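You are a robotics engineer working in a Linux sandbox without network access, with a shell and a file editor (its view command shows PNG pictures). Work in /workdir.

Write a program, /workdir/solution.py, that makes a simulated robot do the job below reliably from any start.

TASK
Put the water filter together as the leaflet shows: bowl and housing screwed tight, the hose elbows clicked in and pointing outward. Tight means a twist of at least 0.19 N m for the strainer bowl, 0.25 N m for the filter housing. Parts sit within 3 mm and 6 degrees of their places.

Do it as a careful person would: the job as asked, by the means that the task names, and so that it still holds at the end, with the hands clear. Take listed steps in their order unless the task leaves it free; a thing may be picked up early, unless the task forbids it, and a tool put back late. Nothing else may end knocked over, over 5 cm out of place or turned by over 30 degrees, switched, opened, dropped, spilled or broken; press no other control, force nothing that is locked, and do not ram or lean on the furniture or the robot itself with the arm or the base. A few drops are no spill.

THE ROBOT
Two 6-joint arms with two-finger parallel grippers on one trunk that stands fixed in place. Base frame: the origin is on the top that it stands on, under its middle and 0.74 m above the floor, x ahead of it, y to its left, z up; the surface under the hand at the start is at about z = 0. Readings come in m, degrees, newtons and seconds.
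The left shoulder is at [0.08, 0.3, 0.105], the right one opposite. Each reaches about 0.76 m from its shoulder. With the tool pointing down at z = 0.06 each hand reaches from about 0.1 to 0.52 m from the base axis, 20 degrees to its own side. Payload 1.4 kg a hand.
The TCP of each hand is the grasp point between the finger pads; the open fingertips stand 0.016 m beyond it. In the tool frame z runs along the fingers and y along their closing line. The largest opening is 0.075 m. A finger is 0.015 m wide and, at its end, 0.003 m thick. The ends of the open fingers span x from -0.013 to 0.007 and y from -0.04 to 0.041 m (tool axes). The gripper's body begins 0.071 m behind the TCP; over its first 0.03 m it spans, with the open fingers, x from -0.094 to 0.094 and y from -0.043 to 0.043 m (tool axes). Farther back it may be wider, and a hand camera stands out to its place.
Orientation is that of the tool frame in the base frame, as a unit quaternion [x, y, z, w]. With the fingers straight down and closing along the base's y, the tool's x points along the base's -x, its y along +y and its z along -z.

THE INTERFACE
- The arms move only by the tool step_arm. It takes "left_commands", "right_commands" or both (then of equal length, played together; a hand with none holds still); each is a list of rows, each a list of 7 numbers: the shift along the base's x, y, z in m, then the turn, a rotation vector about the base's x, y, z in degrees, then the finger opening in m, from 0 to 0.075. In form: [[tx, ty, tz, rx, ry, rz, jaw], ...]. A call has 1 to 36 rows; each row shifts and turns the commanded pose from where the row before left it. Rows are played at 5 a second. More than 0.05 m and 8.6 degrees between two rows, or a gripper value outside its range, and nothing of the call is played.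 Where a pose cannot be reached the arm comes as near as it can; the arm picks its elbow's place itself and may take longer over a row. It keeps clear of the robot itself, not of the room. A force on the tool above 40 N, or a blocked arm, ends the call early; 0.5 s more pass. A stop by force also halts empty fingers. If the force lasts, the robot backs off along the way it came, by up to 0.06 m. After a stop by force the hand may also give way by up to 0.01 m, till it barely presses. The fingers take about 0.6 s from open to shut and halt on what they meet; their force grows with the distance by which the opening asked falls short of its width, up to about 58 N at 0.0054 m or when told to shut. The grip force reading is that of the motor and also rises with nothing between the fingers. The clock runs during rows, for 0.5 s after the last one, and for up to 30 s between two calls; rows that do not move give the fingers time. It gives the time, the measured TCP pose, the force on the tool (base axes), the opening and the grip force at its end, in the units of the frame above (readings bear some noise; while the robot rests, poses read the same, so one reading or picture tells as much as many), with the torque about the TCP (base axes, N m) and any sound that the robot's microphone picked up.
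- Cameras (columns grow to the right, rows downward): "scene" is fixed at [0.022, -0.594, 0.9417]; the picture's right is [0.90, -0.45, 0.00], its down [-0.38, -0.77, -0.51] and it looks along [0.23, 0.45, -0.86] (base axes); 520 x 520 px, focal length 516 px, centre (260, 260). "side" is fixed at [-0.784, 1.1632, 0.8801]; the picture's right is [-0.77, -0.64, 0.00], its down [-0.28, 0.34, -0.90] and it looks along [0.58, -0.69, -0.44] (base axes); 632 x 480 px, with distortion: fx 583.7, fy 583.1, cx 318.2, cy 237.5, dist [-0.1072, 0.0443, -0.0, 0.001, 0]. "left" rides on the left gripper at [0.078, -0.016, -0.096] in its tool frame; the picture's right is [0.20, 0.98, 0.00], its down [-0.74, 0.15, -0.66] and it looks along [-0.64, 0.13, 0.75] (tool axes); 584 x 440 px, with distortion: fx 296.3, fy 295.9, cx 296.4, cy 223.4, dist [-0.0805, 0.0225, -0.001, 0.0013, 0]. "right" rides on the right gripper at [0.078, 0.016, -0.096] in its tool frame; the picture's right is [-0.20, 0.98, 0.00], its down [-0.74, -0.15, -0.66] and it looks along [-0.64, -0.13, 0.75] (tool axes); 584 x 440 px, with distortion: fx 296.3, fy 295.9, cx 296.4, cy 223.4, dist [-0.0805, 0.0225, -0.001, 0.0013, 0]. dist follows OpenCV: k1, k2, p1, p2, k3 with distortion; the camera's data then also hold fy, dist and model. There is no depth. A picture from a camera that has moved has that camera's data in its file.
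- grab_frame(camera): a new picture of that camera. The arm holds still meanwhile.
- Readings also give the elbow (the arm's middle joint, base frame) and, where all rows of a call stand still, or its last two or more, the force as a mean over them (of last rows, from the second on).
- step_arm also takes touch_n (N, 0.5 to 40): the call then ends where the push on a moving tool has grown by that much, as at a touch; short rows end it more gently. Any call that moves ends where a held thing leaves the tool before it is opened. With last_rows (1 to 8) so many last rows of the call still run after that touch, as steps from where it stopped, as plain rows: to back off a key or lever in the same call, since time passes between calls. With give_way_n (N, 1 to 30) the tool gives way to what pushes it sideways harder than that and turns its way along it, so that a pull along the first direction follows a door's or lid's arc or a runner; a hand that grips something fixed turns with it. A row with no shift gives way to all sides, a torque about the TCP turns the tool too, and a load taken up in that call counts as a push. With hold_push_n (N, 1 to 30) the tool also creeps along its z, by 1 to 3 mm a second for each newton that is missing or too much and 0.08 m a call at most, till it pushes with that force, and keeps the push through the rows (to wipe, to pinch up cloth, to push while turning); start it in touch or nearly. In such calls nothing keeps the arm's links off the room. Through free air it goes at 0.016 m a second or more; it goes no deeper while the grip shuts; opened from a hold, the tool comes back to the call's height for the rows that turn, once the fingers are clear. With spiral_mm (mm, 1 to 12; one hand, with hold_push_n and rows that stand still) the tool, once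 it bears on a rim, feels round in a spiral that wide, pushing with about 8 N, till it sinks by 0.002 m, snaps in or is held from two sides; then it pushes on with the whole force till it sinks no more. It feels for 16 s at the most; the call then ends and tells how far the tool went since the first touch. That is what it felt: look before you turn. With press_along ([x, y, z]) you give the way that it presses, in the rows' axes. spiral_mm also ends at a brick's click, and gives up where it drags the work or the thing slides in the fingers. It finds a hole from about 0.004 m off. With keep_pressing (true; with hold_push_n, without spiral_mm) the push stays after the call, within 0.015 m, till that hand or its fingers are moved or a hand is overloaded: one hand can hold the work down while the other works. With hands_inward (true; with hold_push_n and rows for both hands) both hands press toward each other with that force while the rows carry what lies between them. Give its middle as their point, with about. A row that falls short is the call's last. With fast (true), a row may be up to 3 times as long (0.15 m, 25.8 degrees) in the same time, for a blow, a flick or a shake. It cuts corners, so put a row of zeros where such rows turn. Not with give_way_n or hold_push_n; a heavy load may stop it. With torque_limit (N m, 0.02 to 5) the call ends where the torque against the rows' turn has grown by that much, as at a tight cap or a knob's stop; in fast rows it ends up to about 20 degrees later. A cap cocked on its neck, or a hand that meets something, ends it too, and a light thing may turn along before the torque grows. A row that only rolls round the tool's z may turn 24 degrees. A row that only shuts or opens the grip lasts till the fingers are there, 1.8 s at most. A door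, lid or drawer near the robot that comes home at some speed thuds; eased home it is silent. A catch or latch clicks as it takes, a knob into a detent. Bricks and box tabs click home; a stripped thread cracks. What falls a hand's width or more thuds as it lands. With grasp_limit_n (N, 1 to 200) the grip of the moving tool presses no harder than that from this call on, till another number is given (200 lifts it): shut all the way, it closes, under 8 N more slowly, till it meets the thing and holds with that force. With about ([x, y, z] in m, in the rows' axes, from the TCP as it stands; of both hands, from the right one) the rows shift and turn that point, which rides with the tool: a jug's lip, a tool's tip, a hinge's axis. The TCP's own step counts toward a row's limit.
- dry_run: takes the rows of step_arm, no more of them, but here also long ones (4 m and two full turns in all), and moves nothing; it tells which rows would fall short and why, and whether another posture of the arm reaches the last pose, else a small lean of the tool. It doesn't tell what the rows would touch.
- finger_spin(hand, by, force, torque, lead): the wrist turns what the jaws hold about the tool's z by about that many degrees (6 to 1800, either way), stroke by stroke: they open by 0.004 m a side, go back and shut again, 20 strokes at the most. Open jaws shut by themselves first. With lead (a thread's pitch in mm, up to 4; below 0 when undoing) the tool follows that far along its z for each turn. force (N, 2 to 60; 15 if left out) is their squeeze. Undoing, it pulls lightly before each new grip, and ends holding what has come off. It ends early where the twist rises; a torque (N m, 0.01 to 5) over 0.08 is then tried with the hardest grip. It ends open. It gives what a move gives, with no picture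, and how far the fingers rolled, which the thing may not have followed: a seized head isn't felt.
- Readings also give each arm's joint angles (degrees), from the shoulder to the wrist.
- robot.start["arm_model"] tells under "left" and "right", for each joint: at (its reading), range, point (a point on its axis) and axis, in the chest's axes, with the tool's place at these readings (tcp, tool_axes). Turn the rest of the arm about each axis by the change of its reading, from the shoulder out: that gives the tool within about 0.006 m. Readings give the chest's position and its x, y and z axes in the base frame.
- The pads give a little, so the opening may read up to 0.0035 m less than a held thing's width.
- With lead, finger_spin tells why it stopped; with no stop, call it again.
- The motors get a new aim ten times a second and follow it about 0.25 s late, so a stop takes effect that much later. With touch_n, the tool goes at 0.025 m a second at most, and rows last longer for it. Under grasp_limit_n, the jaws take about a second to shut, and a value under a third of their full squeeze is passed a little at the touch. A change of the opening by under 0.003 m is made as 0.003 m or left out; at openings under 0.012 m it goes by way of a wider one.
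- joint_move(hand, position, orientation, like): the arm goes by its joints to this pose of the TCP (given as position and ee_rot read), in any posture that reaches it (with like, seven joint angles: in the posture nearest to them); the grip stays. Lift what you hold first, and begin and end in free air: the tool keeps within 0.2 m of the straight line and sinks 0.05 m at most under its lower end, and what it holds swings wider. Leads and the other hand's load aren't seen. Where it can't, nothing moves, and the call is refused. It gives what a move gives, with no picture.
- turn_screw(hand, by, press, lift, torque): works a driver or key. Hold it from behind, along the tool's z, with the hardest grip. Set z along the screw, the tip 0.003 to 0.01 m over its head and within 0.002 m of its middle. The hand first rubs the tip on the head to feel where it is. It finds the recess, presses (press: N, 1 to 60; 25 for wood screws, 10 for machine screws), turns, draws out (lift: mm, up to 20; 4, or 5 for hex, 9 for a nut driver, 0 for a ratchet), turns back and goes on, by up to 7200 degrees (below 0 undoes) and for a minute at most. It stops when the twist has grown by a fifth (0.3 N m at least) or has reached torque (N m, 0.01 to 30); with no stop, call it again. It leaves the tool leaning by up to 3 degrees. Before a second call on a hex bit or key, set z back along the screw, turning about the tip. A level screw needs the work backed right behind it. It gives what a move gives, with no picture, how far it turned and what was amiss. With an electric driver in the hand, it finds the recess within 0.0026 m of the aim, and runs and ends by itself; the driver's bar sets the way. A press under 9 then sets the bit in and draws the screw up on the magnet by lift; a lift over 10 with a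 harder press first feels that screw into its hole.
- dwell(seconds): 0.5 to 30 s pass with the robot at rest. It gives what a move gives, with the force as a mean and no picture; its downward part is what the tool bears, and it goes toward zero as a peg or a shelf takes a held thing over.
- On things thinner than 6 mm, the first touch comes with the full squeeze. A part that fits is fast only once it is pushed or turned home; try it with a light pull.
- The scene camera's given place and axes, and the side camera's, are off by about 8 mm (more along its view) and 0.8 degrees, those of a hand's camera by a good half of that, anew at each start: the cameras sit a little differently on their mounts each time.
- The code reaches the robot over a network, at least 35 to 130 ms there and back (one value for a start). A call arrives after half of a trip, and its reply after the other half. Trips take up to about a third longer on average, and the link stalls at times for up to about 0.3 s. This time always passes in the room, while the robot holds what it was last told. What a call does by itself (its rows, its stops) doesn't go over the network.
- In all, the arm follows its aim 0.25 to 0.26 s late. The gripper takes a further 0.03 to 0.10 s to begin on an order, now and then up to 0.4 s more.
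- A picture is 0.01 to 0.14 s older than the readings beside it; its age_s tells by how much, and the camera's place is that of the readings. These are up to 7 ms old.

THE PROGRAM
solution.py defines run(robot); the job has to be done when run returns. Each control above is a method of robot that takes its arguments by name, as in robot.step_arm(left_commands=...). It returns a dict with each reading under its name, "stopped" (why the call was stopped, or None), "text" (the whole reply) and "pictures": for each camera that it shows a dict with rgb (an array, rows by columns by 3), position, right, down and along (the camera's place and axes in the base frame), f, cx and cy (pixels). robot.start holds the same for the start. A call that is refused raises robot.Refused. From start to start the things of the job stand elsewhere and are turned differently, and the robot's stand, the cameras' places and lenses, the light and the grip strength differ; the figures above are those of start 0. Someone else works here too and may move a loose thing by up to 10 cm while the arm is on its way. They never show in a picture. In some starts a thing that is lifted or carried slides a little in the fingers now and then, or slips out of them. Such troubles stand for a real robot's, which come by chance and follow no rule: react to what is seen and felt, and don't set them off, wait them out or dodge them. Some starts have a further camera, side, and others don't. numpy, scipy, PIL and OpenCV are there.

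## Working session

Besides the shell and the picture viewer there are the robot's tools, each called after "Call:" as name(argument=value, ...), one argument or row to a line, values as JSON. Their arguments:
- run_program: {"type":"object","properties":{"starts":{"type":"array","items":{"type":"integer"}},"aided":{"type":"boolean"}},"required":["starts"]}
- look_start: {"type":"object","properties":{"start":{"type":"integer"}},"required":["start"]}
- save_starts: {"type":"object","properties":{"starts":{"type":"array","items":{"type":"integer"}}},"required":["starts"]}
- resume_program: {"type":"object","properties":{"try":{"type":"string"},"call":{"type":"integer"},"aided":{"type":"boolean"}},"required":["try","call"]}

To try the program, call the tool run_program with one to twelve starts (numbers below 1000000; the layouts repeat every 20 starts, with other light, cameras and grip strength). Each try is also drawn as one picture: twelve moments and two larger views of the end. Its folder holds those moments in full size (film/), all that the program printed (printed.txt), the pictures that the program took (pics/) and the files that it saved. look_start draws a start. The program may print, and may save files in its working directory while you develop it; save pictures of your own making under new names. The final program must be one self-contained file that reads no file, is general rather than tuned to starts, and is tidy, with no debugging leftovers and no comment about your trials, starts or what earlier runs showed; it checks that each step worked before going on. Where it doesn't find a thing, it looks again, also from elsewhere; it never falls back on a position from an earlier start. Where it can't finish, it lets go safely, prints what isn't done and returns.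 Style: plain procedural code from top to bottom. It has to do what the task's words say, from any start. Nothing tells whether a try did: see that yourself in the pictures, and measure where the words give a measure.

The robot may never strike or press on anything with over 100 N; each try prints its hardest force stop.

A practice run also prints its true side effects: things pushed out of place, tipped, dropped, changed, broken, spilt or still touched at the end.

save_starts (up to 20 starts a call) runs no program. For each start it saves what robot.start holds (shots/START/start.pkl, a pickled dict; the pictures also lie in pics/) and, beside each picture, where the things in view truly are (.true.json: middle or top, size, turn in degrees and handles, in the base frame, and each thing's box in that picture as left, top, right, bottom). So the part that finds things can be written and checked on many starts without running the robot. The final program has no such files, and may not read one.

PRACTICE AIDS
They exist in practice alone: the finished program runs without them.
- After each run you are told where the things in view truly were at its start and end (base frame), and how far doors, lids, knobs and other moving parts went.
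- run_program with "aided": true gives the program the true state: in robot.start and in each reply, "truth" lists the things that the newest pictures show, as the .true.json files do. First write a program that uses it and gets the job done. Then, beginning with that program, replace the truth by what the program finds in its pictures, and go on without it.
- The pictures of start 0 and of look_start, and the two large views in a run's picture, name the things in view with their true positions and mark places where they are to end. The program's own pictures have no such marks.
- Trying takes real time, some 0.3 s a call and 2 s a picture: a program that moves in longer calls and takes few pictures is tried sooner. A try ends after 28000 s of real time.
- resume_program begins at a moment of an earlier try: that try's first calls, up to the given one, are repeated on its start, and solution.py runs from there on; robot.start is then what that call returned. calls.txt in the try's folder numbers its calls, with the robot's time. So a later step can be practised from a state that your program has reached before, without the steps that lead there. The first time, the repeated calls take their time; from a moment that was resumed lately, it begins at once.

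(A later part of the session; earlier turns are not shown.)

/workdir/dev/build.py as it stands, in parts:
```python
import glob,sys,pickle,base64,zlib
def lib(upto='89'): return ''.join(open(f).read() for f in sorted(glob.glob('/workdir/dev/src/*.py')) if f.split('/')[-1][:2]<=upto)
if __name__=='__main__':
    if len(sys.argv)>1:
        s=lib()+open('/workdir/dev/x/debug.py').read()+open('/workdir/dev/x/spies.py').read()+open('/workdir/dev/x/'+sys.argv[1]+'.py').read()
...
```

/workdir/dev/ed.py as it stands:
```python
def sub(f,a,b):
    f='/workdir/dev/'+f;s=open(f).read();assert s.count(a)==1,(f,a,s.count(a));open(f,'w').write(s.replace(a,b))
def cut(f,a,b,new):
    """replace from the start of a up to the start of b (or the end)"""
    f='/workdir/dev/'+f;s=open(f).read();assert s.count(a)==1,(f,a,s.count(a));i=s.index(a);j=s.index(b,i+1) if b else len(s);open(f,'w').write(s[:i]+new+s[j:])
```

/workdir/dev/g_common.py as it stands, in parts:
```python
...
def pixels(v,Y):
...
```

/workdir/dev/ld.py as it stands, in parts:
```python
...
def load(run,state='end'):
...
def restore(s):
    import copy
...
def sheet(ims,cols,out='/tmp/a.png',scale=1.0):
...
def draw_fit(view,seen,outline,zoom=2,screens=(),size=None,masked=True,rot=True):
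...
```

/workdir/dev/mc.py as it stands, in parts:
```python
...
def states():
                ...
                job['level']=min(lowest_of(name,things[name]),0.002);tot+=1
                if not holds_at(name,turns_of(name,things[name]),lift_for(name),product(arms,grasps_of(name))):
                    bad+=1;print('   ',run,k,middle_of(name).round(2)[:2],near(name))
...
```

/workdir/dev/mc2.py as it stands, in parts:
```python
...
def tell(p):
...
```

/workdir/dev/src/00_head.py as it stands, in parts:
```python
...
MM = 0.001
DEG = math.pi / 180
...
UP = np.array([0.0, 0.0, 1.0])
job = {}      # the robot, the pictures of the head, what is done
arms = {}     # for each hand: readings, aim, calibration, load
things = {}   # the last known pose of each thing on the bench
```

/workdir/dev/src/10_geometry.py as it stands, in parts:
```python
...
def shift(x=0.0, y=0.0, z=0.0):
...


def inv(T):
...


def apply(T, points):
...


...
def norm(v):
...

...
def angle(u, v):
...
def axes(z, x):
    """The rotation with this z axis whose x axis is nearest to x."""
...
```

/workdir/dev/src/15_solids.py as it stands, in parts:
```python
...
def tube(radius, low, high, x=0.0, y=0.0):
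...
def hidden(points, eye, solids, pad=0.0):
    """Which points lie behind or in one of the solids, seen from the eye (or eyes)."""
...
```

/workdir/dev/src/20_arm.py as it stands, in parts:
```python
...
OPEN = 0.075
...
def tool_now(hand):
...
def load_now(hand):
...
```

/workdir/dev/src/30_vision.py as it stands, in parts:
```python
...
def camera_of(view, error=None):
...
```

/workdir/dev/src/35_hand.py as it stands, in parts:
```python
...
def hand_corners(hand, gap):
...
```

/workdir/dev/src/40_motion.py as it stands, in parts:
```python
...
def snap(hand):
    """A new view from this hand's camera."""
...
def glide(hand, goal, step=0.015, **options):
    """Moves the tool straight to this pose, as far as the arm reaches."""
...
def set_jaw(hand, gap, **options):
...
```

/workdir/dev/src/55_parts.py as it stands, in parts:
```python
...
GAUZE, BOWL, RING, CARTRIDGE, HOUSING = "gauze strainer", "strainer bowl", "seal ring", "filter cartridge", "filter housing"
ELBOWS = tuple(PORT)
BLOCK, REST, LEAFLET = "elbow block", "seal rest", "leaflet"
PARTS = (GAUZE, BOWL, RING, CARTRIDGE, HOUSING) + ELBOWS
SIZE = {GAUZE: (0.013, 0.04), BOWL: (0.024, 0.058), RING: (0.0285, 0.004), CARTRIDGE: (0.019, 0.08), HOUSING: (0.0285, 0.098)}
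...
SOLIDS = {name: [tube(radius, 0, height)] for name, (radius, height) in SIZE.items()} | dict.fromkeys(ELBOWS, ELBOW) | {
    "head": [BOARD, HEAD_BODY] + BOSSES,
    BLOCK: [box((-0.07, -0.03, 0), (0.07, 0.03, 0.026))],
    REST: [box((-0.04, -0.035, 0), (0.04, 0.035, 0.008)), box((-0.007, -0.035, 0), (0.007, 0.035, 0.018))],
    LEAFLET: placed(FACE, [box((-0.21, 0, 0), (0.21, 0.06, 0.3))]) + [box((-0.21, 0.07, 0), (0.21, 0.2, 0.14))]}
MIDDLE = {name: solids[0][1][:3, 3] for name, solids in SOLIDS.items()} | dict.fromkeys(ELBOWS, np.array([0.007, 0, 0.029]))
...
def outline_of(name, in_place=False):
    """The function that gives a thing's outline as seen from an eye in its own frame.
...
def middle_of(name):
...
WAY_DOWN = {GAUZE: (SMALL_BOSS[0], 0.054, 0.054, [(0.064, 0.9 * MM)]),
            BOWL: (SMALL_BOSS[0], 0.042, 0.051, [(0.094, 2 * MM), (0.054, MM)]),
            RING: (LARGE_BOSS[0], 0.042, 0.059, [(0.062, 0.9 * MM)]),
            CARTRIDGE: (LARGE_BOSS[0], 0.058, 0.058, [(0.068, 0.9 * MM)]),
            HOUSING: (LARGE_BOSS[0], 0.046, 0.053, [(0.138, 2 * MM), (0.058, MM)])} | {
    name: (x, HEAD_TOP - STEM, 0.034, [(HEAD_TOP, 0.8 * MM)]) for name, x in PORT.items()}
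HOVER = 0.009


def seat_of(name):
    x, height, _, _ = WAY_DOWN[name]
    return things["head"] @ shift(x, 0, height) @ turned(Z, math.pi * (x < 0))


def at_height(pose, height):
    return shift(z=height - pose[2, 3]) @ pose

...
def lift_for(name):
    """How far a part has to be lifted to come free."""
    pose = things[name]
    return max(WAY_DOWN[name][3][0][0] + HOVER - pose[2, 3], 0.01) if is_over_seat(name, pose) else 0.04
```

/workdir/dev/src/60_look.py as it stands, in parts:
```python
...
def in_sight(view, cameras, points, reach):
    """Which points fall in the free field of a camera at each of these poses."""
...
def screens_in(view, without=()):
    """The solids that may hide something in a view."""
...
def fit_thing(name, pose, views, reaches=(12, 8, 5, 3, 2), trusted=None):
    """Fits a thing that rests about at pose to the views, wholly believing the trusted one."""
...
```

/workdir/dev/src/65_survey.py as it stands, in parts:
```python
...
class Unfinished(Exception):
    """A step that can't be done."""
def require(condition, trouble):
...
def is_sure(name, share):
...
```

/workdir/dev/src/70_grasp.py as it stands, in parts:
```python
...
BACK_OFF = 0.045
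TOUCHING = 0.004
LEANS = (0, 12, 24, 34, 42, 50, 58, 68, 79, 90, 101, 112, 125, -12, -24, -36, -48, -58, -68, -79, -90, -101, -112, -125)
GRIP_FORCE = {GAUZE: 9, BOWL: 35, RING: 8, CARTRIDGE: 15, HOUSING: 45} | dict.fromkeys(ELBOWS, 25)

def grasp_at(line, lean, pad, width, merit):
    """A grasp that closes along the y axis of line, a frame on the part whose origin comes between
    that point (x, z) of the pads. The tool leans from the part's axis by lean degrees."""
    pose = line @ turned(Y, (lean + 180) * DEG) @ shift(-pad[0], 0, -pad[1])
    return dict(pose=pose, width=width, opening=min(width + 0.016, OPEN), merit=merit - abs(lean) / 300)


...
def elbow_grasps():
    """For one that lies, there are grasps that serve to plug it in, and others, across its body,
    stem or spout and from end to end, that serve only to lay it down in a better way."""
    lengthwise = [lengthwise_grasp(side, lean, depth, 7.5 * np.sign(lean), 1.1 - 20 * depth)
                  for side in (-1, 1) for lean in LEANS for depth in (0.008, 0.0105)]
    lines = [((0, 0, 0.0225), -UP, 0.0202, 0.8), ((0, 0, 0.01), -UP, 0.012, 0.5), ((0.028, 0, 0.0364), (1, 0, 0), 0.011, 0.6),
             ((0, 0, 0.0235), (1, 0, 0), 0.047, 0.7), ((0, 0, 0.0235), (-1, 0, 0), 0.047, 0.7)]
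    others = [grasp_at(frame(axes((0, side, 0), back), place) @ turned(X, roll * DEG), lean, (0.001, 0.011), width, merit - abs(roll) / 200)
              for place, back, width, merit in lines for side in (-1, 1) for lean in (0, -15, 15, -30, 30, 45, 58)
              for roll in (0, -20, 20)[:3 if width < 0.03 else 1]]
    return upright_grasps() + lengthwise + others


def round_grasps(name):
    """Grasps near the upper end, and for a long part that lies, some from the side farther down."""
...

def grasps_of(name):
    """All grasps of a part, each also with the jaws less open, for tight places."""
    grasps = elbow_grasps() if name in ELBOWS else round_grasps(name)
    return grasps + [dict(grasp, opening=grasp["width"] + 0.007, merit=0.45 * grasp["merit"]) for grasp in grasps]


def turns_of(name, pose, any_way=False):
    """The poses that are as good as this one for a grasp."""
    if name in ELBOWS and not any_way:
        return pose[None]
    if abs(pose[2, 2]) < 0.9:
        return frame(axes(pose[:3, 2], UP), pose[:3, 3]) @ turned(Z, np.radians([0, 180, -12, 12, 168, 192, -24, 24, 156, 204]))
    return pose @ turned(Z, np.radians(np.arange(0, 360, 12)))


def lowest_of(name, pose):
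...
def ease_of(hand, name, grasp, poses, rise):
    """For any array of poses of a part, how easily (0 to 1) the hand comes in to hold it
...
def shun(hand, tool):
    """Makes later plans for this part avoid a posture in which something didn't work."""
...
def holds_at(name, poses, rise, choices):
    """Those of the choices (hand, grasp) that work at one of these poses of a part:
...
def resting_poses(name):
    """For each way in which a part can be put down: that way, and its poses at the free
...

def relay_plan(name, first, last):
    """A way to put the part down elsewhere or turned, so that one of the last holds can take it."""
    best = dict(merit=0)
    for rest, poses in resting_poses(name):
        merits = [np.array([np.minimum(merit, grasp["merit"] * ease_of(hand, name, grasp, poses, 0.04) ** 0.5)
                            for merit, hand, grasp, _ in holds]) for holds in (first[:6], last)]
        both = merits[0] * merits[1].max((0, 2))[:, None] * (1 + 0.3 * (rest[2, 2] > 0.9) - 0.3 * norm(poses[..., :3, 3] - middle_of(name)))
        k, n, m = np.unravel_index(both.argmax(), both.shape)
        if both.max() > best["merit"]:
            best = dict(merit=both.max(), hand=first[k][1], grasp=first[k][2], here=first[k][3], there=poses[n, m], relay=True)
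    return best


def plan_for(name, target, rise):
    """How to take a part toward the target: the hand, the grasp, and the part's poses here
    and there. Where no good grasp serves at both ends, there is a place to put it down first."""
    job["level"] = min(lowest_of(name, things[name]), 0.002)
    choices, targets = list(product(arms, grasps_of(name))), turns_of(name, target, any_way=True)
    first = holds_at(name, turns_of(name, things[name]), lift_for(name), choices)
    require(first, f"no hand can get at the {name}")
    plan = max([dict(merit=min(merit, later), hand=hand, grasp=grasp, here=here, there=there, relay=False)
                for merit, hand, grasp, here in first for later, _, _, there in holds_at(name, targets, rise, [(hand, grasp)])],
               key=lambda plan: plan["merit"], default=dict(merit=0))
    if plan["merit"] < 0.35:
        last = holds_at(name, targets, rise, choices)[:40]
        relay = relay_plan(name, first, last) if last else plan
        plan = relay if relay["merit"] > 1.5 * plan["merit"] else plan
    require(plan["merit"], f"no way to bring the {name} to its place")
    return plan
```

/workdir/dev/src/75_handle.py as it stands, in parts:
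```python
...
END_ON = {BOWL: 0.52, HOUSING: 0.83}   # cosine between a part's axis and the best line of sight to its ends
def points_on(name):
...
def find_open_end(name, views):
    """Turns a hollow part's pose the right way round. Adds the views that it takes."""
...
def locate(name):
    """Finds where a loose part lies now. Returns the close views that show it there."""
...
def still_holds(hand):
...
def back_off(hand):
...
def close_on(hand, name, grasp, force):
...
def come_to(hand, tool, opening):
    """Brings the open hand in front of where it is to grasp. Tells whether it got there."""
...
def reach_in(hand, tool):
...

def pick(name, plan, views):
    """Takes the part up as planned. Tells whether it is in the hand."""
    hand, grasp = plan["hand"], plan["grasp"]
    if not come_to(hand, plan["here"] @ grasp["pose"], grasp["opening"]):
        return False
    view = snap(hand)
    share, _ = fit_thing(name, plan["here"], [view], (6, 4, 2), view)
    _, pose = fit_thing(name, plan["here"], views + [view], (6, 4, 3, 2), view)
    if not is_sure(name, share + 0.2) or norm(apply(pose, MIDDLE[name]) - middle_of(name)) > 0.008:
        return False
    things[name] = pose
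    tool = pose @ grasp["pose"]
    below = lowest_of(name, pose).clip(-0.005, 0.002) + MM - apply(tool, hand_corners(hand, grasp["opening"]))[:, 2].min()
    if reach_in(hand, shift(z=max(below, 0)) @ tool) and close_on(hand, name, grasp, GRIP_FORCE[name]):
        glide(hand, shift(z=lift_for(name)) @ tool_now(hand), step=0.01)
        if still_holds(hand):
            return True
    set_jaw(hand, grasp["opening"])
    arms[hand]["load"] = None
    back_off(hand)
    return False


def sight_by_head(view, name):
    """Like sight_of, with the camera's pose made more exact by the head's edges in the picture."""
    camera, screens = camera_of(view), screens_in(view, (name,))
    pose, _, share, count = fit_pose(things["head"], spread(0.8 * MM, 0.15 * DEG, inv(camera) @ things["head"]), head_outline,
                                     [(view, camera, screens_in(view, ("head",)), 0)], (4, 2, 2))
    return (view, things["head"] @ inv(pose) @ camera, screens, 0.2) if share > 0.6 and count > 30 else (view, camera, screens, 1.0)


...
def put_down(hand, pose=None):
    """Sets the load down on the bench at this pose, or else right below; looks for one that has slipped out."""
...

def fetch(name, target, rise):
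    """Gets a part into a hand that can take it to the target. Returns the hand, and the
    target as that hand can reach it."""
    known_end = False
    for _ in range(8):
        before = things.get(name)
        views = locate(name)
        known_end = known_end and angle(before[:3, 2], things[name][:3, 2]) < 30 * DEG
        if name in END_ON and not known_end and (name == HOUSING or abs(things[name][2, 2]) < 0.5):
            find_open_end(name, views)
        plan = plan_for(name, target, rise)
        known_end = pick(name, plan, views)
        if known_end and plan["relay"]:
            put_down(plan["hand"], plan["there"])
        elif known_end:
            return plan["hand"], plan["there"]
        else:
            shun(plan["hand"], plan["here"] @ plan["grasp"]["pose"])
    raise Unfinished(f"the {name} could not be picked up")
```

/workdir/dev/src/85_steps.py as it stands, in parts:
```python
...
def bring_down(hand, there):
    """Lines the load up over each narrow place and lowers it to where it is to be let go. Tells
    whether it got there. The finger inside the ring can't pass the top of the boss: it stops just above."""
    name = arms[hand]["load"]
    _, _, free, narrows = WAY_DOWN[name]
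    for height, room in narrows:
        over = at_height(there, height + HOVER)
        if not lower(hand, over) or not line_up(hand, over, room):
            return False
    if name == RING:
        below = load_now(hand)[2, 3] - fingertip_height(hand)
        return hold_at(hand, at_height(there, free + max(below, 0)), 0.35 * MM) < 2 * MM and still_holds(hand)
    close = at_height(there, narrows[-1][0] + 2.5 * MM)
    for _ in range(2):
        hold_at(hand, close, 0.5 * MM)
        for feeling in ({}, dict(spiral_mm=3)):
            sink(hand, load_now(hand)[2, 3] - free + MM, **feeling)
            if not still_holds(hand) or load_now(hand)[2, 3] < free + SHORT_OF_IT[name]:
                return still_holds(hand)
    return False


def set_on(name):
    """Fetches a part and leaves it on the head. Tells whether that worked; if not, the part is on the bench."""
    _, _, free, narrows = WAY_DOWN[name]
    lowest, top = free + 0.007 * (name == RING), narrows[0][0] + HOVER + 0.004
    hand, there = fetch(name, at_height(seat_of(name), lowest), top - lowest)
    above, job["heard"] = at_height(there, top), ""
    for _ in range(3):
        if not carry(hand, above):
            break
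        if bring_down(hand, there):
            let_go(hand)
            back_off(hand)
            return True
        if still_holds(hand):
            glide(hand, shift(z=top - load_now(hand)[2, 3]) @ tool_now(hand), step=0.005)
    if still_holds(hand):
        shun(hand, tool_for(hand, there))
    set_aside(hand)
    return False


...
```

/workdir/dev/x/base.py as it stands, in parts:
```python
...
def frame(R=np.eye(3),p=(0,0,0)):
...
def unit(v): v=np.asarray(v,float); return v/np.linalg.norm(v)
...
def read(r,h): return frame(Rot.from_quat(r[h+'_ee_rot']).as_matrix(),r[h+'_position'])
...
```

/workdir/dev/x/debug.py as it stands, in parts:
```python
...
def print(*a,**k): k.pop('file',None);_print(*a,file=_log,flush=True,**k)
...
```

View /workdir/runs/030_start16/film.png

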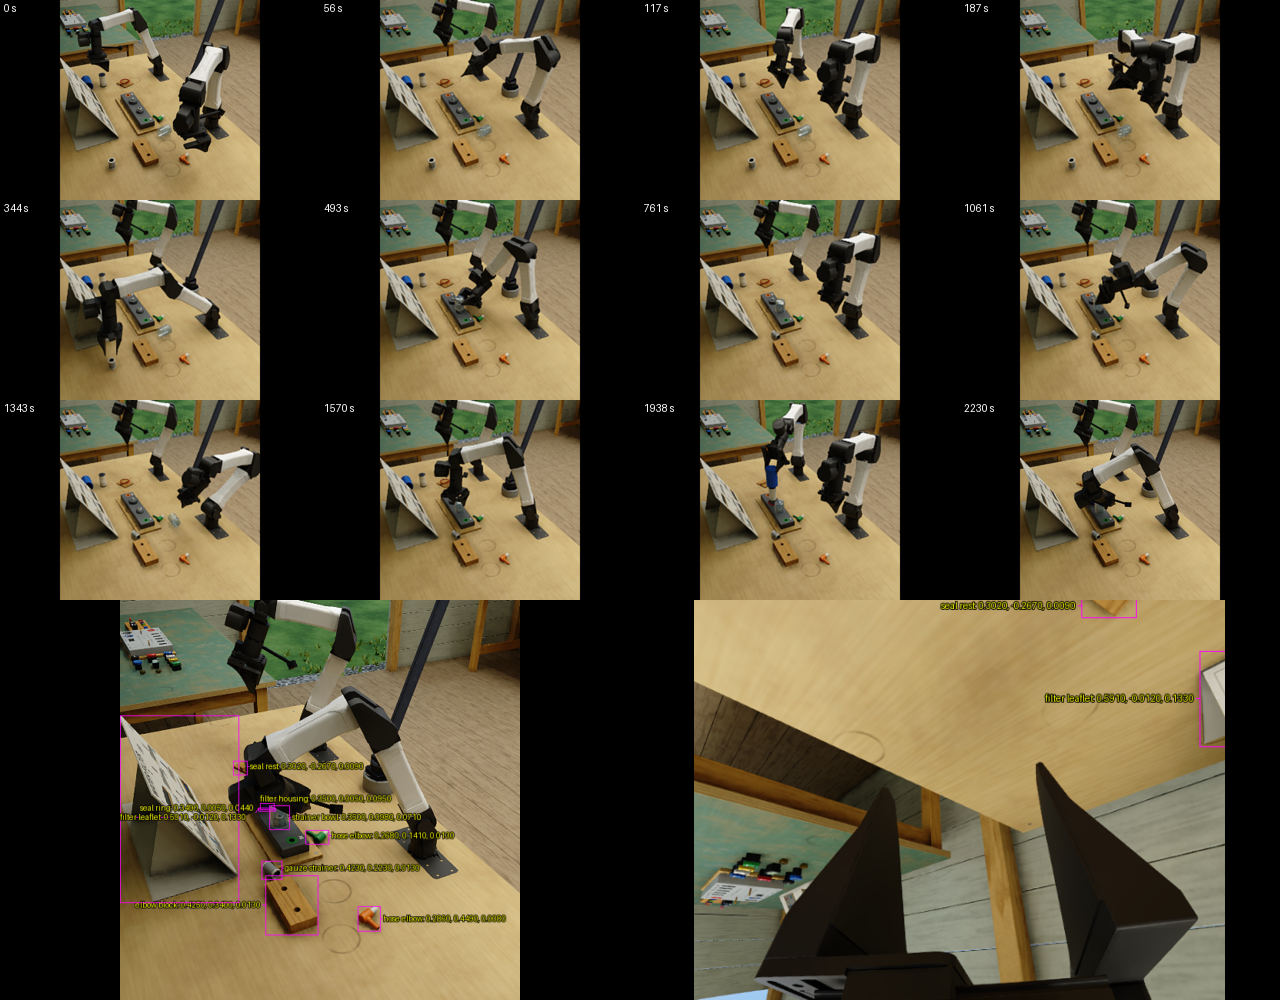

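```bash
cd /workdir/dev && cat > t45.py <<'EOF'
from ld import *
ims=[]
for run in ('030_start17','030_start18','029_start13'):
    D,V=load(run)
    k=[m for m in D['marks'] if m[0]=='strainer bowl done'][0][1]
    c=0
    for v in V:
        if v['call']<k: continue
        restore(v['state']);cam=camera_of(v);P=points_on(BOWL)
        ok=in_sight(v,cam,P,0.25)&~hidden(P,cam[:3,3],screens_in(v,(BOWL,GAUZE,'head')))
        slope=math.degrees(math.asin(unit(cam[:3,3]-middle_of(BOWL))[2]))
        if ok.mean()>0.9 and slope<50 and c<4:
            c+=1;p=middle_of(BOWL);uv=pixels(v,apply(inv(cam),p));s=int(0.1*v['f']/norm(cam[:3,3]-p)*1.2)
            im=cv2.resize(cv2.getRectSubPix(v['rgb'],(s,s),tuple(map(float,uv))),(380,380),interpolation=cv2.INTER_CUBIC)
            up=pixels(v,apply(inv(cam),p+0.01*UP))-uv
            im=np.rot90(im,int(round(math.atan2(up[0],-up[1])/(math.pi/2)))%4).copy()
            cv2.putText(im,f"{v['n']} {slope:.0f}",(5,25),0,0.8,(255,255,255),2);ims.append(im)
sheet(ims,4)
EOF
python3 t45.py && echo ok; grep -h "measure_load" /workdir/runs/0{22,25,29,30}*/log.txt | python3 -c "
import sys,re
for l in sys.stdin:
    v=[float(x) for x in re.findall(r'-?\d+\.\d*',l.split('nominal')[1])]
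    if max(map(abs,v[:3]))>3.2 or max(map(abs,v[3:]))>3.5: print(l.strip())
"; grep -l "" /dev/null; for f in /workdir/runs/0{20,21,22,25,29,30}*/log.txt; do echo -n "$f "; python3 - $f <<'EOF'
import sys,re
n=0;out=[];cur=''
for l in open(sys.argv[1]):
    if 'plan_for' in l: cur=l.split('plan_for')[1].split()[:2]
    if 'measure_load' in l:
        v=[float(x) for x in re.findall(r'-?\d+\.\d*',l.split('nominal')[1])]
        if max(map(abs,v[:3]))>3.2 or max(map(abs,v[3:]))>3.5: out.append(' '.join(cur))
print(sorted(set(out)))
EOF
done
```

```text
ok
measure_load True views [38, 37] vs nominal [ 1.3 -0.4  3.8] [ 0.3 -0.5  0. ]
measure_load True views [75, 74] vs nominal [0.2 0.  5.3] [-0.2 -1.5 -0. ]
measure_load True views [87, 86] vs nominal [ 4.7 -0.8  0.3] [-0.5 -1.8 -0. ]
measure_load True views [89, 88] vs nominal [ 4.7 -0.8  0.3] [-0.5 -1.8 -0. ]
measure_load True views [93, 92] vs nominal [ 3.3 -0.4 -0.4] [-0.3 -2.2 -0. ]
measure_load True views [71, 70] vs nominal [-1.6  0.4  4.1] [-2.   0.7 -0. ]
measure_load True views [73, 72] vs nominal [-1.5  0.5  4.2] [-2.1  0.8 -0. ]
measure_load True views [75, 74] vs nominal [-1.3  0.4  4. ] [-2.6  0.7 -0. ]
measure_load True views [77, 76] vs nominal [-1.3  0.6  3.8] [-2.5  0.8 -0. ]
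measure_load True views [72, 71] vs nominal [-0.9  0.7  3.5] [ 0.2 -1.1  0. ]
measure_load True views [74, 73] vs nominal [-0.8  0.4  3.5] [ 0.3 -1.1  0. ]
measure_load True views [37, 36] vs nominal [0.4 0.2 4. ] [ 0.6 -0.3  0. ]
measure_load True views [39, 38] vs nominal [ 0.2 -0.2  3.9] [0.3 0.1 0. ]
measure_load True views [119, 118] vs nominal [11.5  1.6 -2.9] [ 0.5 -7.5  0. ]
measure_load True views [121, 120] vs nominal [12.   1.7 -2.8] [ 0.5 -7.8 -0. ]
measure_load True views [123, 122] vs nominal [11.4  2.  -2.8] [ 0.7 -7.7  0. ]
measure_load True views [125, 124] vs nominal [11.4  2.4 -2.8] [ 0.7 -7.7  0. ]
measure_load True views [46, 45] vs nominal [ 2.1 -0.9  3.4] [-0.3 -1.2 -0. ]
measure_load True views [48, 47] vs nominal [ 1.9 -0.6  3.8] [-0.1 -1.3 -0. ]
measure_load True views [90, 89] vs nominal [-3.4 -0.  -0.4] [-0.2 -0.4  0. ]
/workdir/runs/020*/log.txt /workdir/runs/021*/log.txt /workdir/runs/022_start10/log.txt ['gauze strainer']
/workdir/runs/022_start6/log.txt []
/workdir/runs/022_start7/log.txt []
/workdir/runs/022_start8/log.txt []
/workdir/runs/025_start1/log.txt ['filter cartridge']
/workdir/runs/025_start2/log.txt ['filter housing']
/workdir/runs/025_start3/log.txt ['seal ring']
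/workdir/runs/025_start9/log.txt []
/workdir/runs/029_start11/log.txt []
/workdir/runs/029_start12/log.txt ['filter cartridge']
/workdir/runs/029_start13/log.txt []
/workdir/runs/029_start14/log.txt []
/workdir/runs/030_start15/log.txt ['gauze strainer']
/workdir/runs/030_start16/log.txt ['filter housing']
/workdir/runs/030_start17/log.txt []
/workdir/runs/030_start18/log.txt []
/workdir/runs/030_start19/log.txt ['filter housing', 'gauze strainer']
/workdir/runs/030_start34/log.txt []Traceback (most recent call last):
  File "<stdin>", line 3, in <module>
FileNotFoundError: [Errno 2] No such file or directory: '/workdir/runs/020*/log.txt'
Traceback (most recent call last):
  File "<stdin>", line 3, in <module>
FileNotFoundError: [Errno 2] No such file or directory: '/workdir/runs/021*/log.txt'
```

View /tmp/a.png

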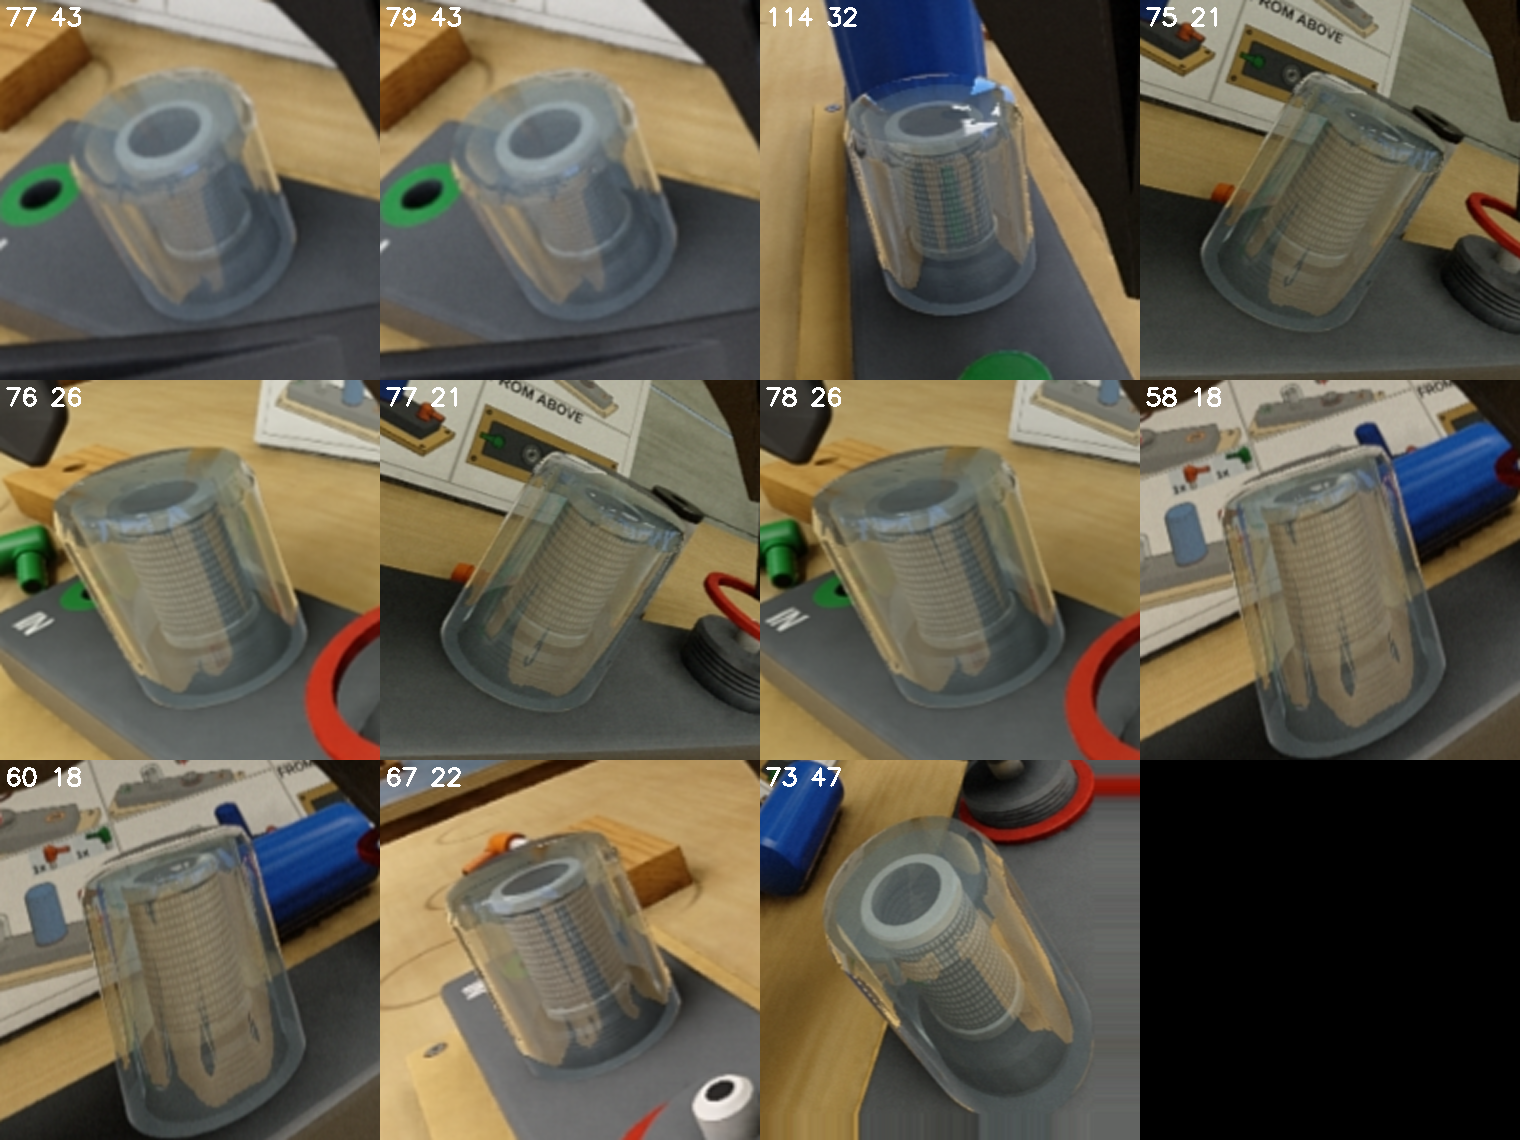

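```bash
cd /workdir/dev && cat > /tmp/e6.py <<'EOF'
import sys; sys.path.insert(0,'/workdir/dev')
from ed import *
cut('src/70_grasp.py','def grasps_of','def turns_of','''def grasps_of(name, spare):
    """All grasps of a part, with the jaws open by so much more than its width."""
    return [dict(grasp, opening=grasp["width"] + spare) for grasp in (elbow_grasps() if name in ELBOWS else round_grasps(name))]


''')
cut('src/70_grasp.py','def plan_for',None,'''def plan_for(name, target, rise):
    """How to take a part toward the target: the hand, the grasp, and the part's poses here
    and there. Where no good grasp serves at both ends, there is a place to put it down first.
    In a tight place the jaws open less."""
    job["level"] = min(lowest_of(name, things[name]), 0.002)
    targets = turns_of(name, target, any_way=True)
    for spare in (SPARE, 0.007):
        choices = list(product(arms, grasps_of(name, spare)))
        first = holds_at(name, turns_of(name, things[name]), lift_for(name), choices)
        plan = max([dict(merit=min(merit, later), hand=hand, grasp=grasp, here=here, there=there, relay=False)
                    for merit, hand, grasp, here in first for later, _, _, there in holds_at(name, targets, rise, [(hand, grasp)])],
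                   key=lambda plan: plan["merit"], default=dict(merit=0))
        if first and plan["merit"] < 0.35:
            last = holds_at(name, targets, rise, choices)
            relay = relay_plan(name, first, last) if last else plan
            plan = relay if relay["merit"] > 1.5 * plan["merit"] else plan
        if plan["merit"]:
            return plan
    raise Unfinished(f"no hand can bring the {name} from where it lies to its place")


''')
sub('src/70_grasp.py','opening=min(width + 0.016, OPEN)','opening=width + SPARE')
sub('src/70_grasp.py','TOUCHING = 0.004\n','TOUCHING = 0.004\nSPARE = 0.016\n')
sub('mc.py','product(arms,grasps_of(name))','product(arms,grasps_of(name,0.016)+grasps_of(name,0.007))')
EOF
python3 /tmp/e6.py; cat > t46.py <<'EOF'
from ld import *
import time
exec(open('mc2.py').read().split('S=states')[0].split('\n',1)[1])
ims=[]
for run,name in (('029_start14',ELBOWS[1]),('030_start34',ELBOWS[0]),('030_start15',ELBOWS[0]),('030_start16',ELBOWS[0]),('030_start18',ELBOWS[0]),('030_start18',ELBOWS[1])):
    D,V=load(run);out=run+' ';t=time.time()
    if run[-2:] in('15',): ims+=[draw_fit(v,inv(camera_of(v))@things[name],outline_of(name),1.5,size=(640,520)) for v in V[-2:]];print(inv(things['head'])@things[name])
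    _,_,free,narrows=WAY_DOWN[name];lowest,top=free+0.007*(name==RING),narrows[0][0]+HOVER+0.004
    try:
        for i in range(4):
            p=plan_for(name,at_height(seat_of(name),lowest),top-lowest);out+=tell(p)+' '
            if not p['relay']: break
            things[name]=p['there']
        else: out+='LOOP'
    except Unfinished as e: out+='FAIL '+str(e)
    print(out,round(time.time()-t))
sheet(ims,2)
EOF
python3 t46.py && echo ok
```

```text
029_start14 l0.09/l90/w12+16R r0.70/l50/w48+16  11
030_start34 l0.46/l75/w20+16R l0.68/l50/w48+16  9
[[ 0.6134 -0.0764  0.7861 -0.0621]
 [-0.7799  0.0985  0.6181  0.0704]
 [-0.1247 -0.9922  0.0009  0.0101]
 [ 0.      0.      0.      1.    ]]
030_start15 FAIL no hand can bring the green elbow from where it lies to its place 1
030_start16 l0.44/l90/w20+16R l0.67/l50/w48+16  9
030_start18 l0.36/l-90/w11+16R l0.67/l50/w48+16  10
030_start18 FAIL no hand can bring the orange elbow from where it lies to its place 1
ok
```

View /tmp/a.png

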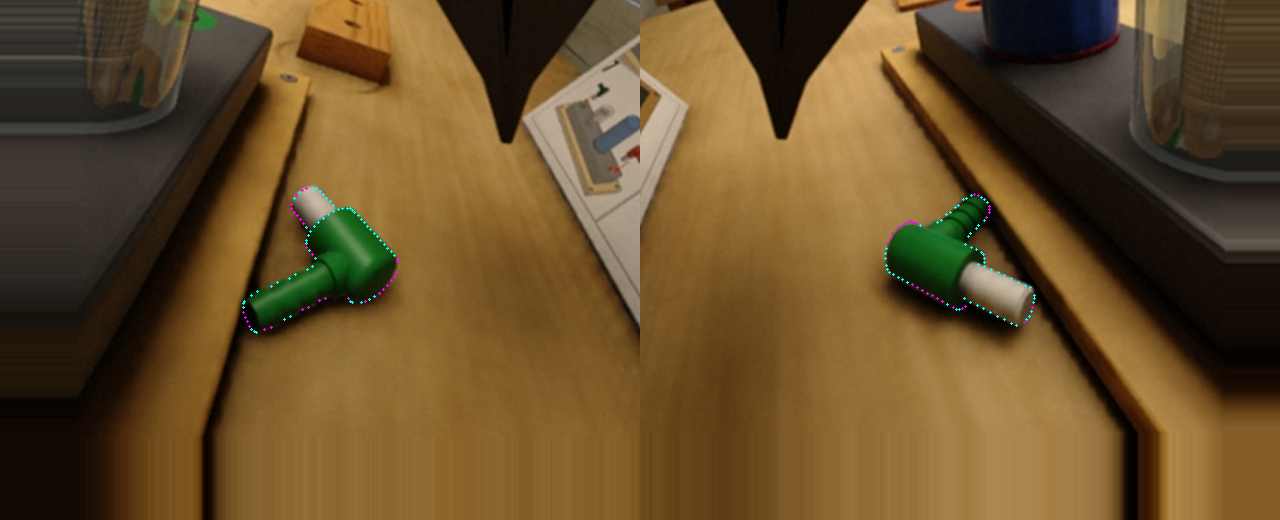

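```bash
cd /workdir/dev && cat > t47.py <<'EOF'
from ld import *
exec(open('mc2.py').read().split('S=states')[0].split('\n',1)[1])
def diag(spare):
    out=[]
    for side in (-1,1):
      for back in ((1,0,1),(-1,0,-1)):
        for lean in (0,-15,15,-30,30,45,58):
            out.append(dict(grasp_at(frame(axes((0,side,0),back),(0.002,0,0.0358)),lean,(0.001,0.011),0.029,0.5),opening=0.029+spare))
    return out
for run,name in (('029_start14',ELBOWS[1]),('030_start15',ELBOWS[0]),('030_start18',ELBOWS[1])):
    for gone in ((),(BOWL,GAUZE,HOUSING,CARTRIDGE),(HOUSING,CARTRIDGE),(LEAFLET,)):
        D=pickle.load(open(f'/workdir/runs/{run}/dbg.pkl','rb'));restore(D['end'])
        for g in gone: things[g]=shift(3)@things[g]
        job['level']=min(lowest_of(name,things[name]),0.002)
        out=[]
        for gs in (grasps_of(name,0.016),grasps_of(name,0.007),diag(0.016),diag(0.007)):
            h=holds_at(name,things[name][None],0.04,product(arms,gs))
            out.append(' '.join(tell(dict(merit=m,hand=hd,grasp=g,relay=False)) for m,hd,g,_ in h[:2]))
        print(run,[g.split()[-1] for g in gone],' | '.join(out))
    print((inv(things['head'])@things[name]).round(3)[:3],(inv(things['head'])@things[LEAFLET]).round(3)[:3,3])
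EOF
python3 t47.py
```

```text
029_start14 [] l0.39/l90/w12+16 l0.33/l75/w12+16 | l0.39/l90/w12+7 l0.38/l90/w20+7 |  | l0.14/l69/w29+7
029_start14 ['bowl', 'strainer', 'housing', 'cartridge'] l0.44/l-90/w47+16 l0.39/l90/w12+16 | l0.53/l-90/w47+7 l0.39/l90/w12+7 |  | l0.14/l69/w29+7
029_start14 ['housing', 'cartridge'] l0.39/l90/w12+16 l0.33/l75/w12+16 | l0.39/l90/w12+7 l0.38/l90/w20+7 |  | l0.14/l69/w29+7
029_start14 ['leaflet'] l0.39/l90/w12+16 l0.33/l75/w12+16 | l0.39/l90/w12+7 l0.38/l90/w20+7 |  | l0.14/l69/w29+7
[[ 0.719 -0.224 -0.658 -0.165]
 [-0.631  0.185 -0.753  0.092]
 [ 0.291  0.957 -0.009  0.009]] [0.036 3.237 0.   ]
030_start15 []  |  | l0.40/l90/w29+16 l0.36/l101/w29+16 | l0.46/l90/w29+7 l0.41/l101/w29+7
030_start15 ['bowl', 'strainer', 'housing', 'cartridge'] l0.16/l-90/w47+16 | l0.51/l-90/w47+7 l0.33/l-90/w47+7 | l0.40/l90/w29+16 l0.36/l101/w29+16 | l0.46/l90/w29+7 l0.44/l-90/w29+7
030_start15 ['housing', 'cartridge'] l0.16/l-90/w47+16 | l0.51/l-90/w47+7 l0.33/l-90/w47+7 | l0.40/l90/w29+16 l0.36/l101/w29+16 | l0.46/l90/w29+7 l0.44/l-90/w29+7
030_start15 ['leaflet']  |  | l0.40/l90/w29+16 l0.36/l101/w29+16 | l0.46/l90/w29+7 l0.41/l101/w29+7
[[ 0.613 -0.076  0.786 -0.062]
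 [-0.78   0.099  0.618  0.07 ]
 [-0.125 -0.992  0.001  0.01 ]] [-0.068  3.227  0.001]
030_start18 []  |  |  | 
030_start18 ['bowl', 'strainer', 'housing', 'cartridge'] l0.52/l-112/w48+16 l0.51/l-112/w48+16 | l0.53/l-112/w48+7 l0.51/l-112/w48+7 | l0.39/l-111/w29+16 l0.14/l-101/w29+16 | l0.39/l-111/w29+7 l0.14/l-101/w29+7
030_start18 ['housing', 'cartridge'] r0.37/l-90/w47+16 | r0.31/l75/w20+7 r0.29/l-90/w47+7 | l0.39/l-111/w29+16 l0.14/l-101/w29+16 | l0.39/l-111/w29+7 l0.14/l-101/w29+7
030_start18 ['leaflet']  |  |  | 
[[-0.797 -0.022  0.603 -0.026]
 [ 0.578  0.262  0.773  0.059]
 [-0.175  0.965 -0.197  0.018]] [-0.07   3.204  0.   ]
```

```bash
cd /workdir/dev && cat > /tmp/e7.py <<'EOF'
import sys; sys.path.insert(0,'/workdir/dev')
from ed import *
cut('src/70_grasp.py','def grasps_of','def turns_of','''def grasps_of(name):
    return elbow_grasps() if name in ELBOWS else round_grasps(name)


''')
sub('src/70_grasp.py','''((0, 0, 0.0235), (-1, 0, 0), 0.047, 0.7)]''','''((0, 0, 0.0235), (-1, 0, 0), 0.047, 0.7),
             ((0.0035, 0, 0.0365), (1, 0, 1), 0.029, 0.5), ((0.0035, 0, 0.0365), (-1, 0, -1), 0.029, 0.5)]''')
sub('src/70_grasp.py','''    stem or spout and from end to end, that''','''    stem, spout or bend and from end to end, that''')
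cut('src/70_grasp.py','def relay_plan',None,'''def first_holds(name):
    """The holds by which a part can be taken from where it lies; in a tight place the jaws open less."""
    job["level"] = min(lowest_of(name, things[name]), 0.002)
    grasps = grasps_of(name)
    grasps += [dict(grasp, opening=grasp["width"] + SPARE / 2, merit=0.6 * grasp["merit"]) for grasp in grasps]
    return holds_at(name, turns_of(name, things[name]), lift_for(name), product(arms, grasps))


def last_holds(name, choices):
    """The holds by which a part can be lowered to its place."""
    lowest = WAY_DOWN[name][2] + 0.007 * (name == RING)
    return holds_at(name, turns_of(name, at_height(seat_of(name), lowest), any_way=True), entry_height(name) - lowest, choices)


def relay_plan(name, first):
    """A way to put the part down elsewhere or turned, so that a hand can then take it to its place."""
    best, last = dict(merit=0), last_holds(name, product(arms, grasps_of(name)))
    for rest, poses in resting_poses(name) if first and last else ():
        merits = [np.array([np.minimum(merit, grasp["merit"] * ease_of(hand, name, grasp, poses, 0.04) ** 0.5)
                            for merit, hand, grasp, _ in holds]) for holds in (first[:8], last)]
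        both = merits[0] * merits[1].max((0, 2))[:, None] * (1 + 0.3 * (rest[2, 2] > 0.9) - 0.3 * norm(poses[..., :3, 3] - middle_of(name)))
        k, n, m = np.unravel_index(both.argmax(), both.shape)
        if both.max() > best["merit"]:
            best = dict(merit=both.max(), hand=first[k][1], grasp=first[k][2], here=first[k][3], there=poses[n, m], relay=True)
    return best


def plan_for(name):
    """How to take a part toward its place: the hand, the grasp, and the part's poses here
    and there. Where no good grasp serves at both ends, there is a place to put it down first."""
    first = first_holds(name)
    plan = max([dict(merit=min(merit, later), hand=hand, grasp=grasp, here=here, there=there, relay=False)
                for merit, hand, grasp, here in first for later, _, _, there in last_holds(name, [(hand, grasp)])],
               key=lambda plan: plan["merit"], default=dict(merit=0))
    if plan["merit"] < 0.35:
        relay = relay_plan(name, first)
        plan = relay if relay["merit"] > 1.5 * plan["merit"] else plan
    require(plan["merit"], f"no hand can bring the {name} from where it lies to its place")
    return plan


def way_out(name):
    """A plan to move an elbow from where the bowl and the housing are going to hem it in; None if they aren't."""
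    first, plan = first_holds(name), dict(merit=0)
    things["fitted"] = things["head"]
    if first and max([0] + [hold[0] for hold in first_holds(name)]) < min(0.3, 0.8 * first[0][0]):
        plan = relay_plan(name, first)
    del things["fitted"]
    return plan if plan["merit"] else None


''')
cut('src/55_parts.py','HOVER = 0.009','def seat_of','''HOVER = 0.009
SOLIDS["fitted"] = [tube(SIZE[name][0], 0, WAY_DOWN[name][1] + SIZE[name][1], WAY_DOWN[name][0]) for name in (BOWL, HOUSING)]


def entry_height(name):
    """The height of a part's lower end at which it is clear of everything in its place."""
    return WAY_DOWN[name][3][0][0] + HOVER + 0.004


''')
sub('src/55_parts.py','max(WAY_DOWN[name][3][0][0] + HOVER - pose[2, 3], 0.01)','max(entry_height(name) - pose[2, 3], 0.01)')
cut('src/75_handle.py','def fetch',None,'''def fetch(name):
    """Gets a part into a hand that can take it to its place. Returns the hand, and the
    part's pose there as that hand can reach it."""
    known_end = False
    for _ in range(8):
        before = things.get(name)
        views = locate(name)
        known_end = known_end and angle(before[:3, 2], things[name][:3, 2]) < 30 * DEG
        if name in END_ON and not known_end and (name == HOUSING or abs(things[name][2, 2]) < 0.5):
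            find_open_end(name, views)
        plan = plan_for(name)
        known_end = pick(name, plan, views)
        if known_end and plan["relay"]:
            put_down(plan["hand"], plan["there"])
        elif known_end:
            return plan["hand"], plan["there"]
    raise Unfinished(f"the {name} could not be picked up")


def move_out(name):
    """Lays an elbow in the open while a hand can still get at it."""
    for _ in range(3):
        if name not in things or not way_out(name):
            return
        views = locate(name)
        plan = way_out(name)
        if plan and pick(name, plan, views):
            put_down(plan["hand"], plan["there"])


''')
cut('src/75_handle.py','def pick(','def sight_by_head','''def pick(name, plan, views):
    """Takes the part up as planned, if a last look shows it where it was. Tells whether it is in the hand."""
    hand, grasp = plan["hand"], plan["grasp"]
    if not come_to(hand, plan["here"] @ grasp["pose"], grasp["opening"]):
        return False
    view = snap(hand)
    share, _ = fit_thing(name, plan["here"], [view], (6, 4, 2), view)
    _, pose = fit_thing(name, plan["here"], views + [view], (6, 4, 3, 2), view)
    if is_sure(name, share + 0.2) and norm(apply(pose, MIDDLE[name]) - middle_of(name)) < 0.008:
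        things[name] = pose
        tool = pose @ grasp["pose"]
        below = lowest_of(name, pose).clip(-0.005, 0.002) + MM - apply(tool, hand_corners(hand, grasp["opening"]))[:, 2].min()
        if reach_in(hand, shift(z=max(below, 0)) @ tool) and close_on(hand, name, grasp, GRIP_FORCE[name]):
            glide(hand, shift(z=lift_for(name)) @ tool_now(hand), step=0.01)
            if still_holds(hand):
                return True
        set_jaw(hand, grasp["opening"])
        arms[hand]["load"] = None
        back_off(hand)
    shun(hand, plan["here"] @ grasp["pose"])
    return False


''')
sub('src/85_steps.py','''    _, _, free, narrows = WAY_DOWN[name]
    lowest, top = free + 0.007 * (name == RING), narrows[0][0] + HOVER + 0.004
    hand, there = fetch(name, at_height(seat_of(name), lowest), top - lowest)
    above, job["heard"] = at_height(there, top), ""
''','''    hand, there = fetch(name)
    above, job["heard"] = at_height(there, entry_height(name)), ""
''')
sub('src/85_steps.py','shift(z=top - load_now(hand)[2, 3])','shift(z=(above - load_now(hand))[2, 3])')
for f in ('mc2.py','t46.py'): sub(f,'plan_for(name,at_height(seat_of(name),lowest),top-lowest)','plan_for(name)')
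sub('mc.py','holds_at(name,turns_of(name,things[name]),lift_for(name),product(arms,grasps_of(name,0.016)+grasps_of(name,0.007)))','first_holds(name)')
EOF
python3 /tmp/e7.py; python3 t46.py; cat > t48.py <<'EOF'
from mc import *
exec(open('mc2.py').read().split('S=states')[0].split('\n',1)[1])
for run,s in states():
    restore(s)
    for a in arms.values(): a['failed']=[]
    out=run+' ';t=time.time()
    for name in PARTS:
        if name in (GAUZE,CARTRIDGE):
            for e in ELBOWS:
                p=way_out(e)
                if p: out+=f'[out {e[0]} {tell(p)}] ';things[e]=p['there']
        out+=name.split()[-1][:2].upper()+':'
        try:
            for i in range(4):
                p=plan_for(name);out+=tell(p)+' ' if p['merit']<0.6 or p['relay'] else ''
                if not p['relay']: break
                things[name]=p['there']
            else: out+='LOOP'
        except Unfinished as e: out+='FAIL '
        things[name]=seat_of(name)
    print(out,round(time.time()-t),flush=True)
EOF
timeout 570 python3 t48.py
```

```text
029_start14 l0.15/l75/w12+8R r0.70/l50/w48+16  16
030_start34 l0.46/l75/w20+16R l0.68/l50/w48+16  11
[[ 0.6134 -0.0764  0.7861 -0.0621]
 [-0.7799  0.0985  0.6181  0.0704]
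 [-0.1247 -0.9922  0.0009  0.0101]
 [ 0.      0.      0.      1.    ]]
030_start15 l0.24/l90/w29+16R l0.67/l50/w48+16  13
030_start16 l0.44/l90/w20+16R l0.67/l50/w48+16  12
030_start18 l0.36/l-90/w11+16R l0.67/l50/w48+16  10
030_start18 FAIL no hand can bring the orange elbow from where it lies to its place 4
020_start4 ST:BO:l0.57/l-79/w48+16 RI:CA:HO:r0.44/l90/w57+16R EL:r0.39/l-90/w47+16R EL:l0.50/l90/w20+16R  62
021_start4 ST:BO:l0.35/l101/w48+16R RI:CA:HO:r0.48/l68/w57+16 EL:r0.39/l-90/w47+16R EL:l0.50/l90/w20+16R  48
021_start5 ST:BO:RI:CA:HO:r0.40/l50/w57+16 EL:l0.39/l105/w20+16R EL:l0.50/l90/w20+16R  39
022_start10 ST:BO:RI:CA:HO:r0.56/l-79/w57+16 EL:EL:l0.39/l-90/w47+16R  25
022_start6 ST:BO:l0.34/l112/w48+16R RI:CA:HO:EL:l0.46/l90/w20+16R EL:l0.34/l-90/w11+16R  42
022_start7 ST:BO:RI:CA:HO:EL:l0.44/l-90/w47+16R EL:l0.51/l90/w20+16R  37
022_start8 ST:BO:l0.58/l-79/w48+16 RI:CA:HO:EL:l0.42/l90/w20+16R EL: 23
025_start1 ST:BO:l0.58/l-79/w48+16 RI:CA:HO:EL:EL: 17
025_start2 ST:BO:l0.48/l-79/w48+16 RI:CA:HO:r0.49/l-79/w57+16 EL:EL:l0.40/l68/w48+16R  26
025_start3 ST:BO:l0.46/l-68/w48+16 RI:CA:HO:r0.43/l-101/w57+16R EL:l0.44/l-90/w47+16R EL:l0.55/l-58/w48+16  36
025_start9 ST:BO:l0.44/l-101/w48+16R RI:CA:HO:EL:l0.46/l-90/w47+16R EL:l0.34/l-101/w48+16R  45
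029_start11 ST:BO:RI:CA:HO:EL:EL:r0.47/l75/w20+16R  31
029_start12 ST:BO:l0.58/l-79/w48+16 RI:CA:HO:EL:EL:l0.42/l50/w48+16  14
029_start13 ST:BO:l0.42/l112/w48+16R RI:CA:HO:r0.51/l42/w57+16 EL:l0.28/l-125/w48+16R EL:l0.49/l90/w20+16R  35
Still running in the background as job /tmp/bash_jobs.1000/abbb714c0e73 (pid 2569).
```

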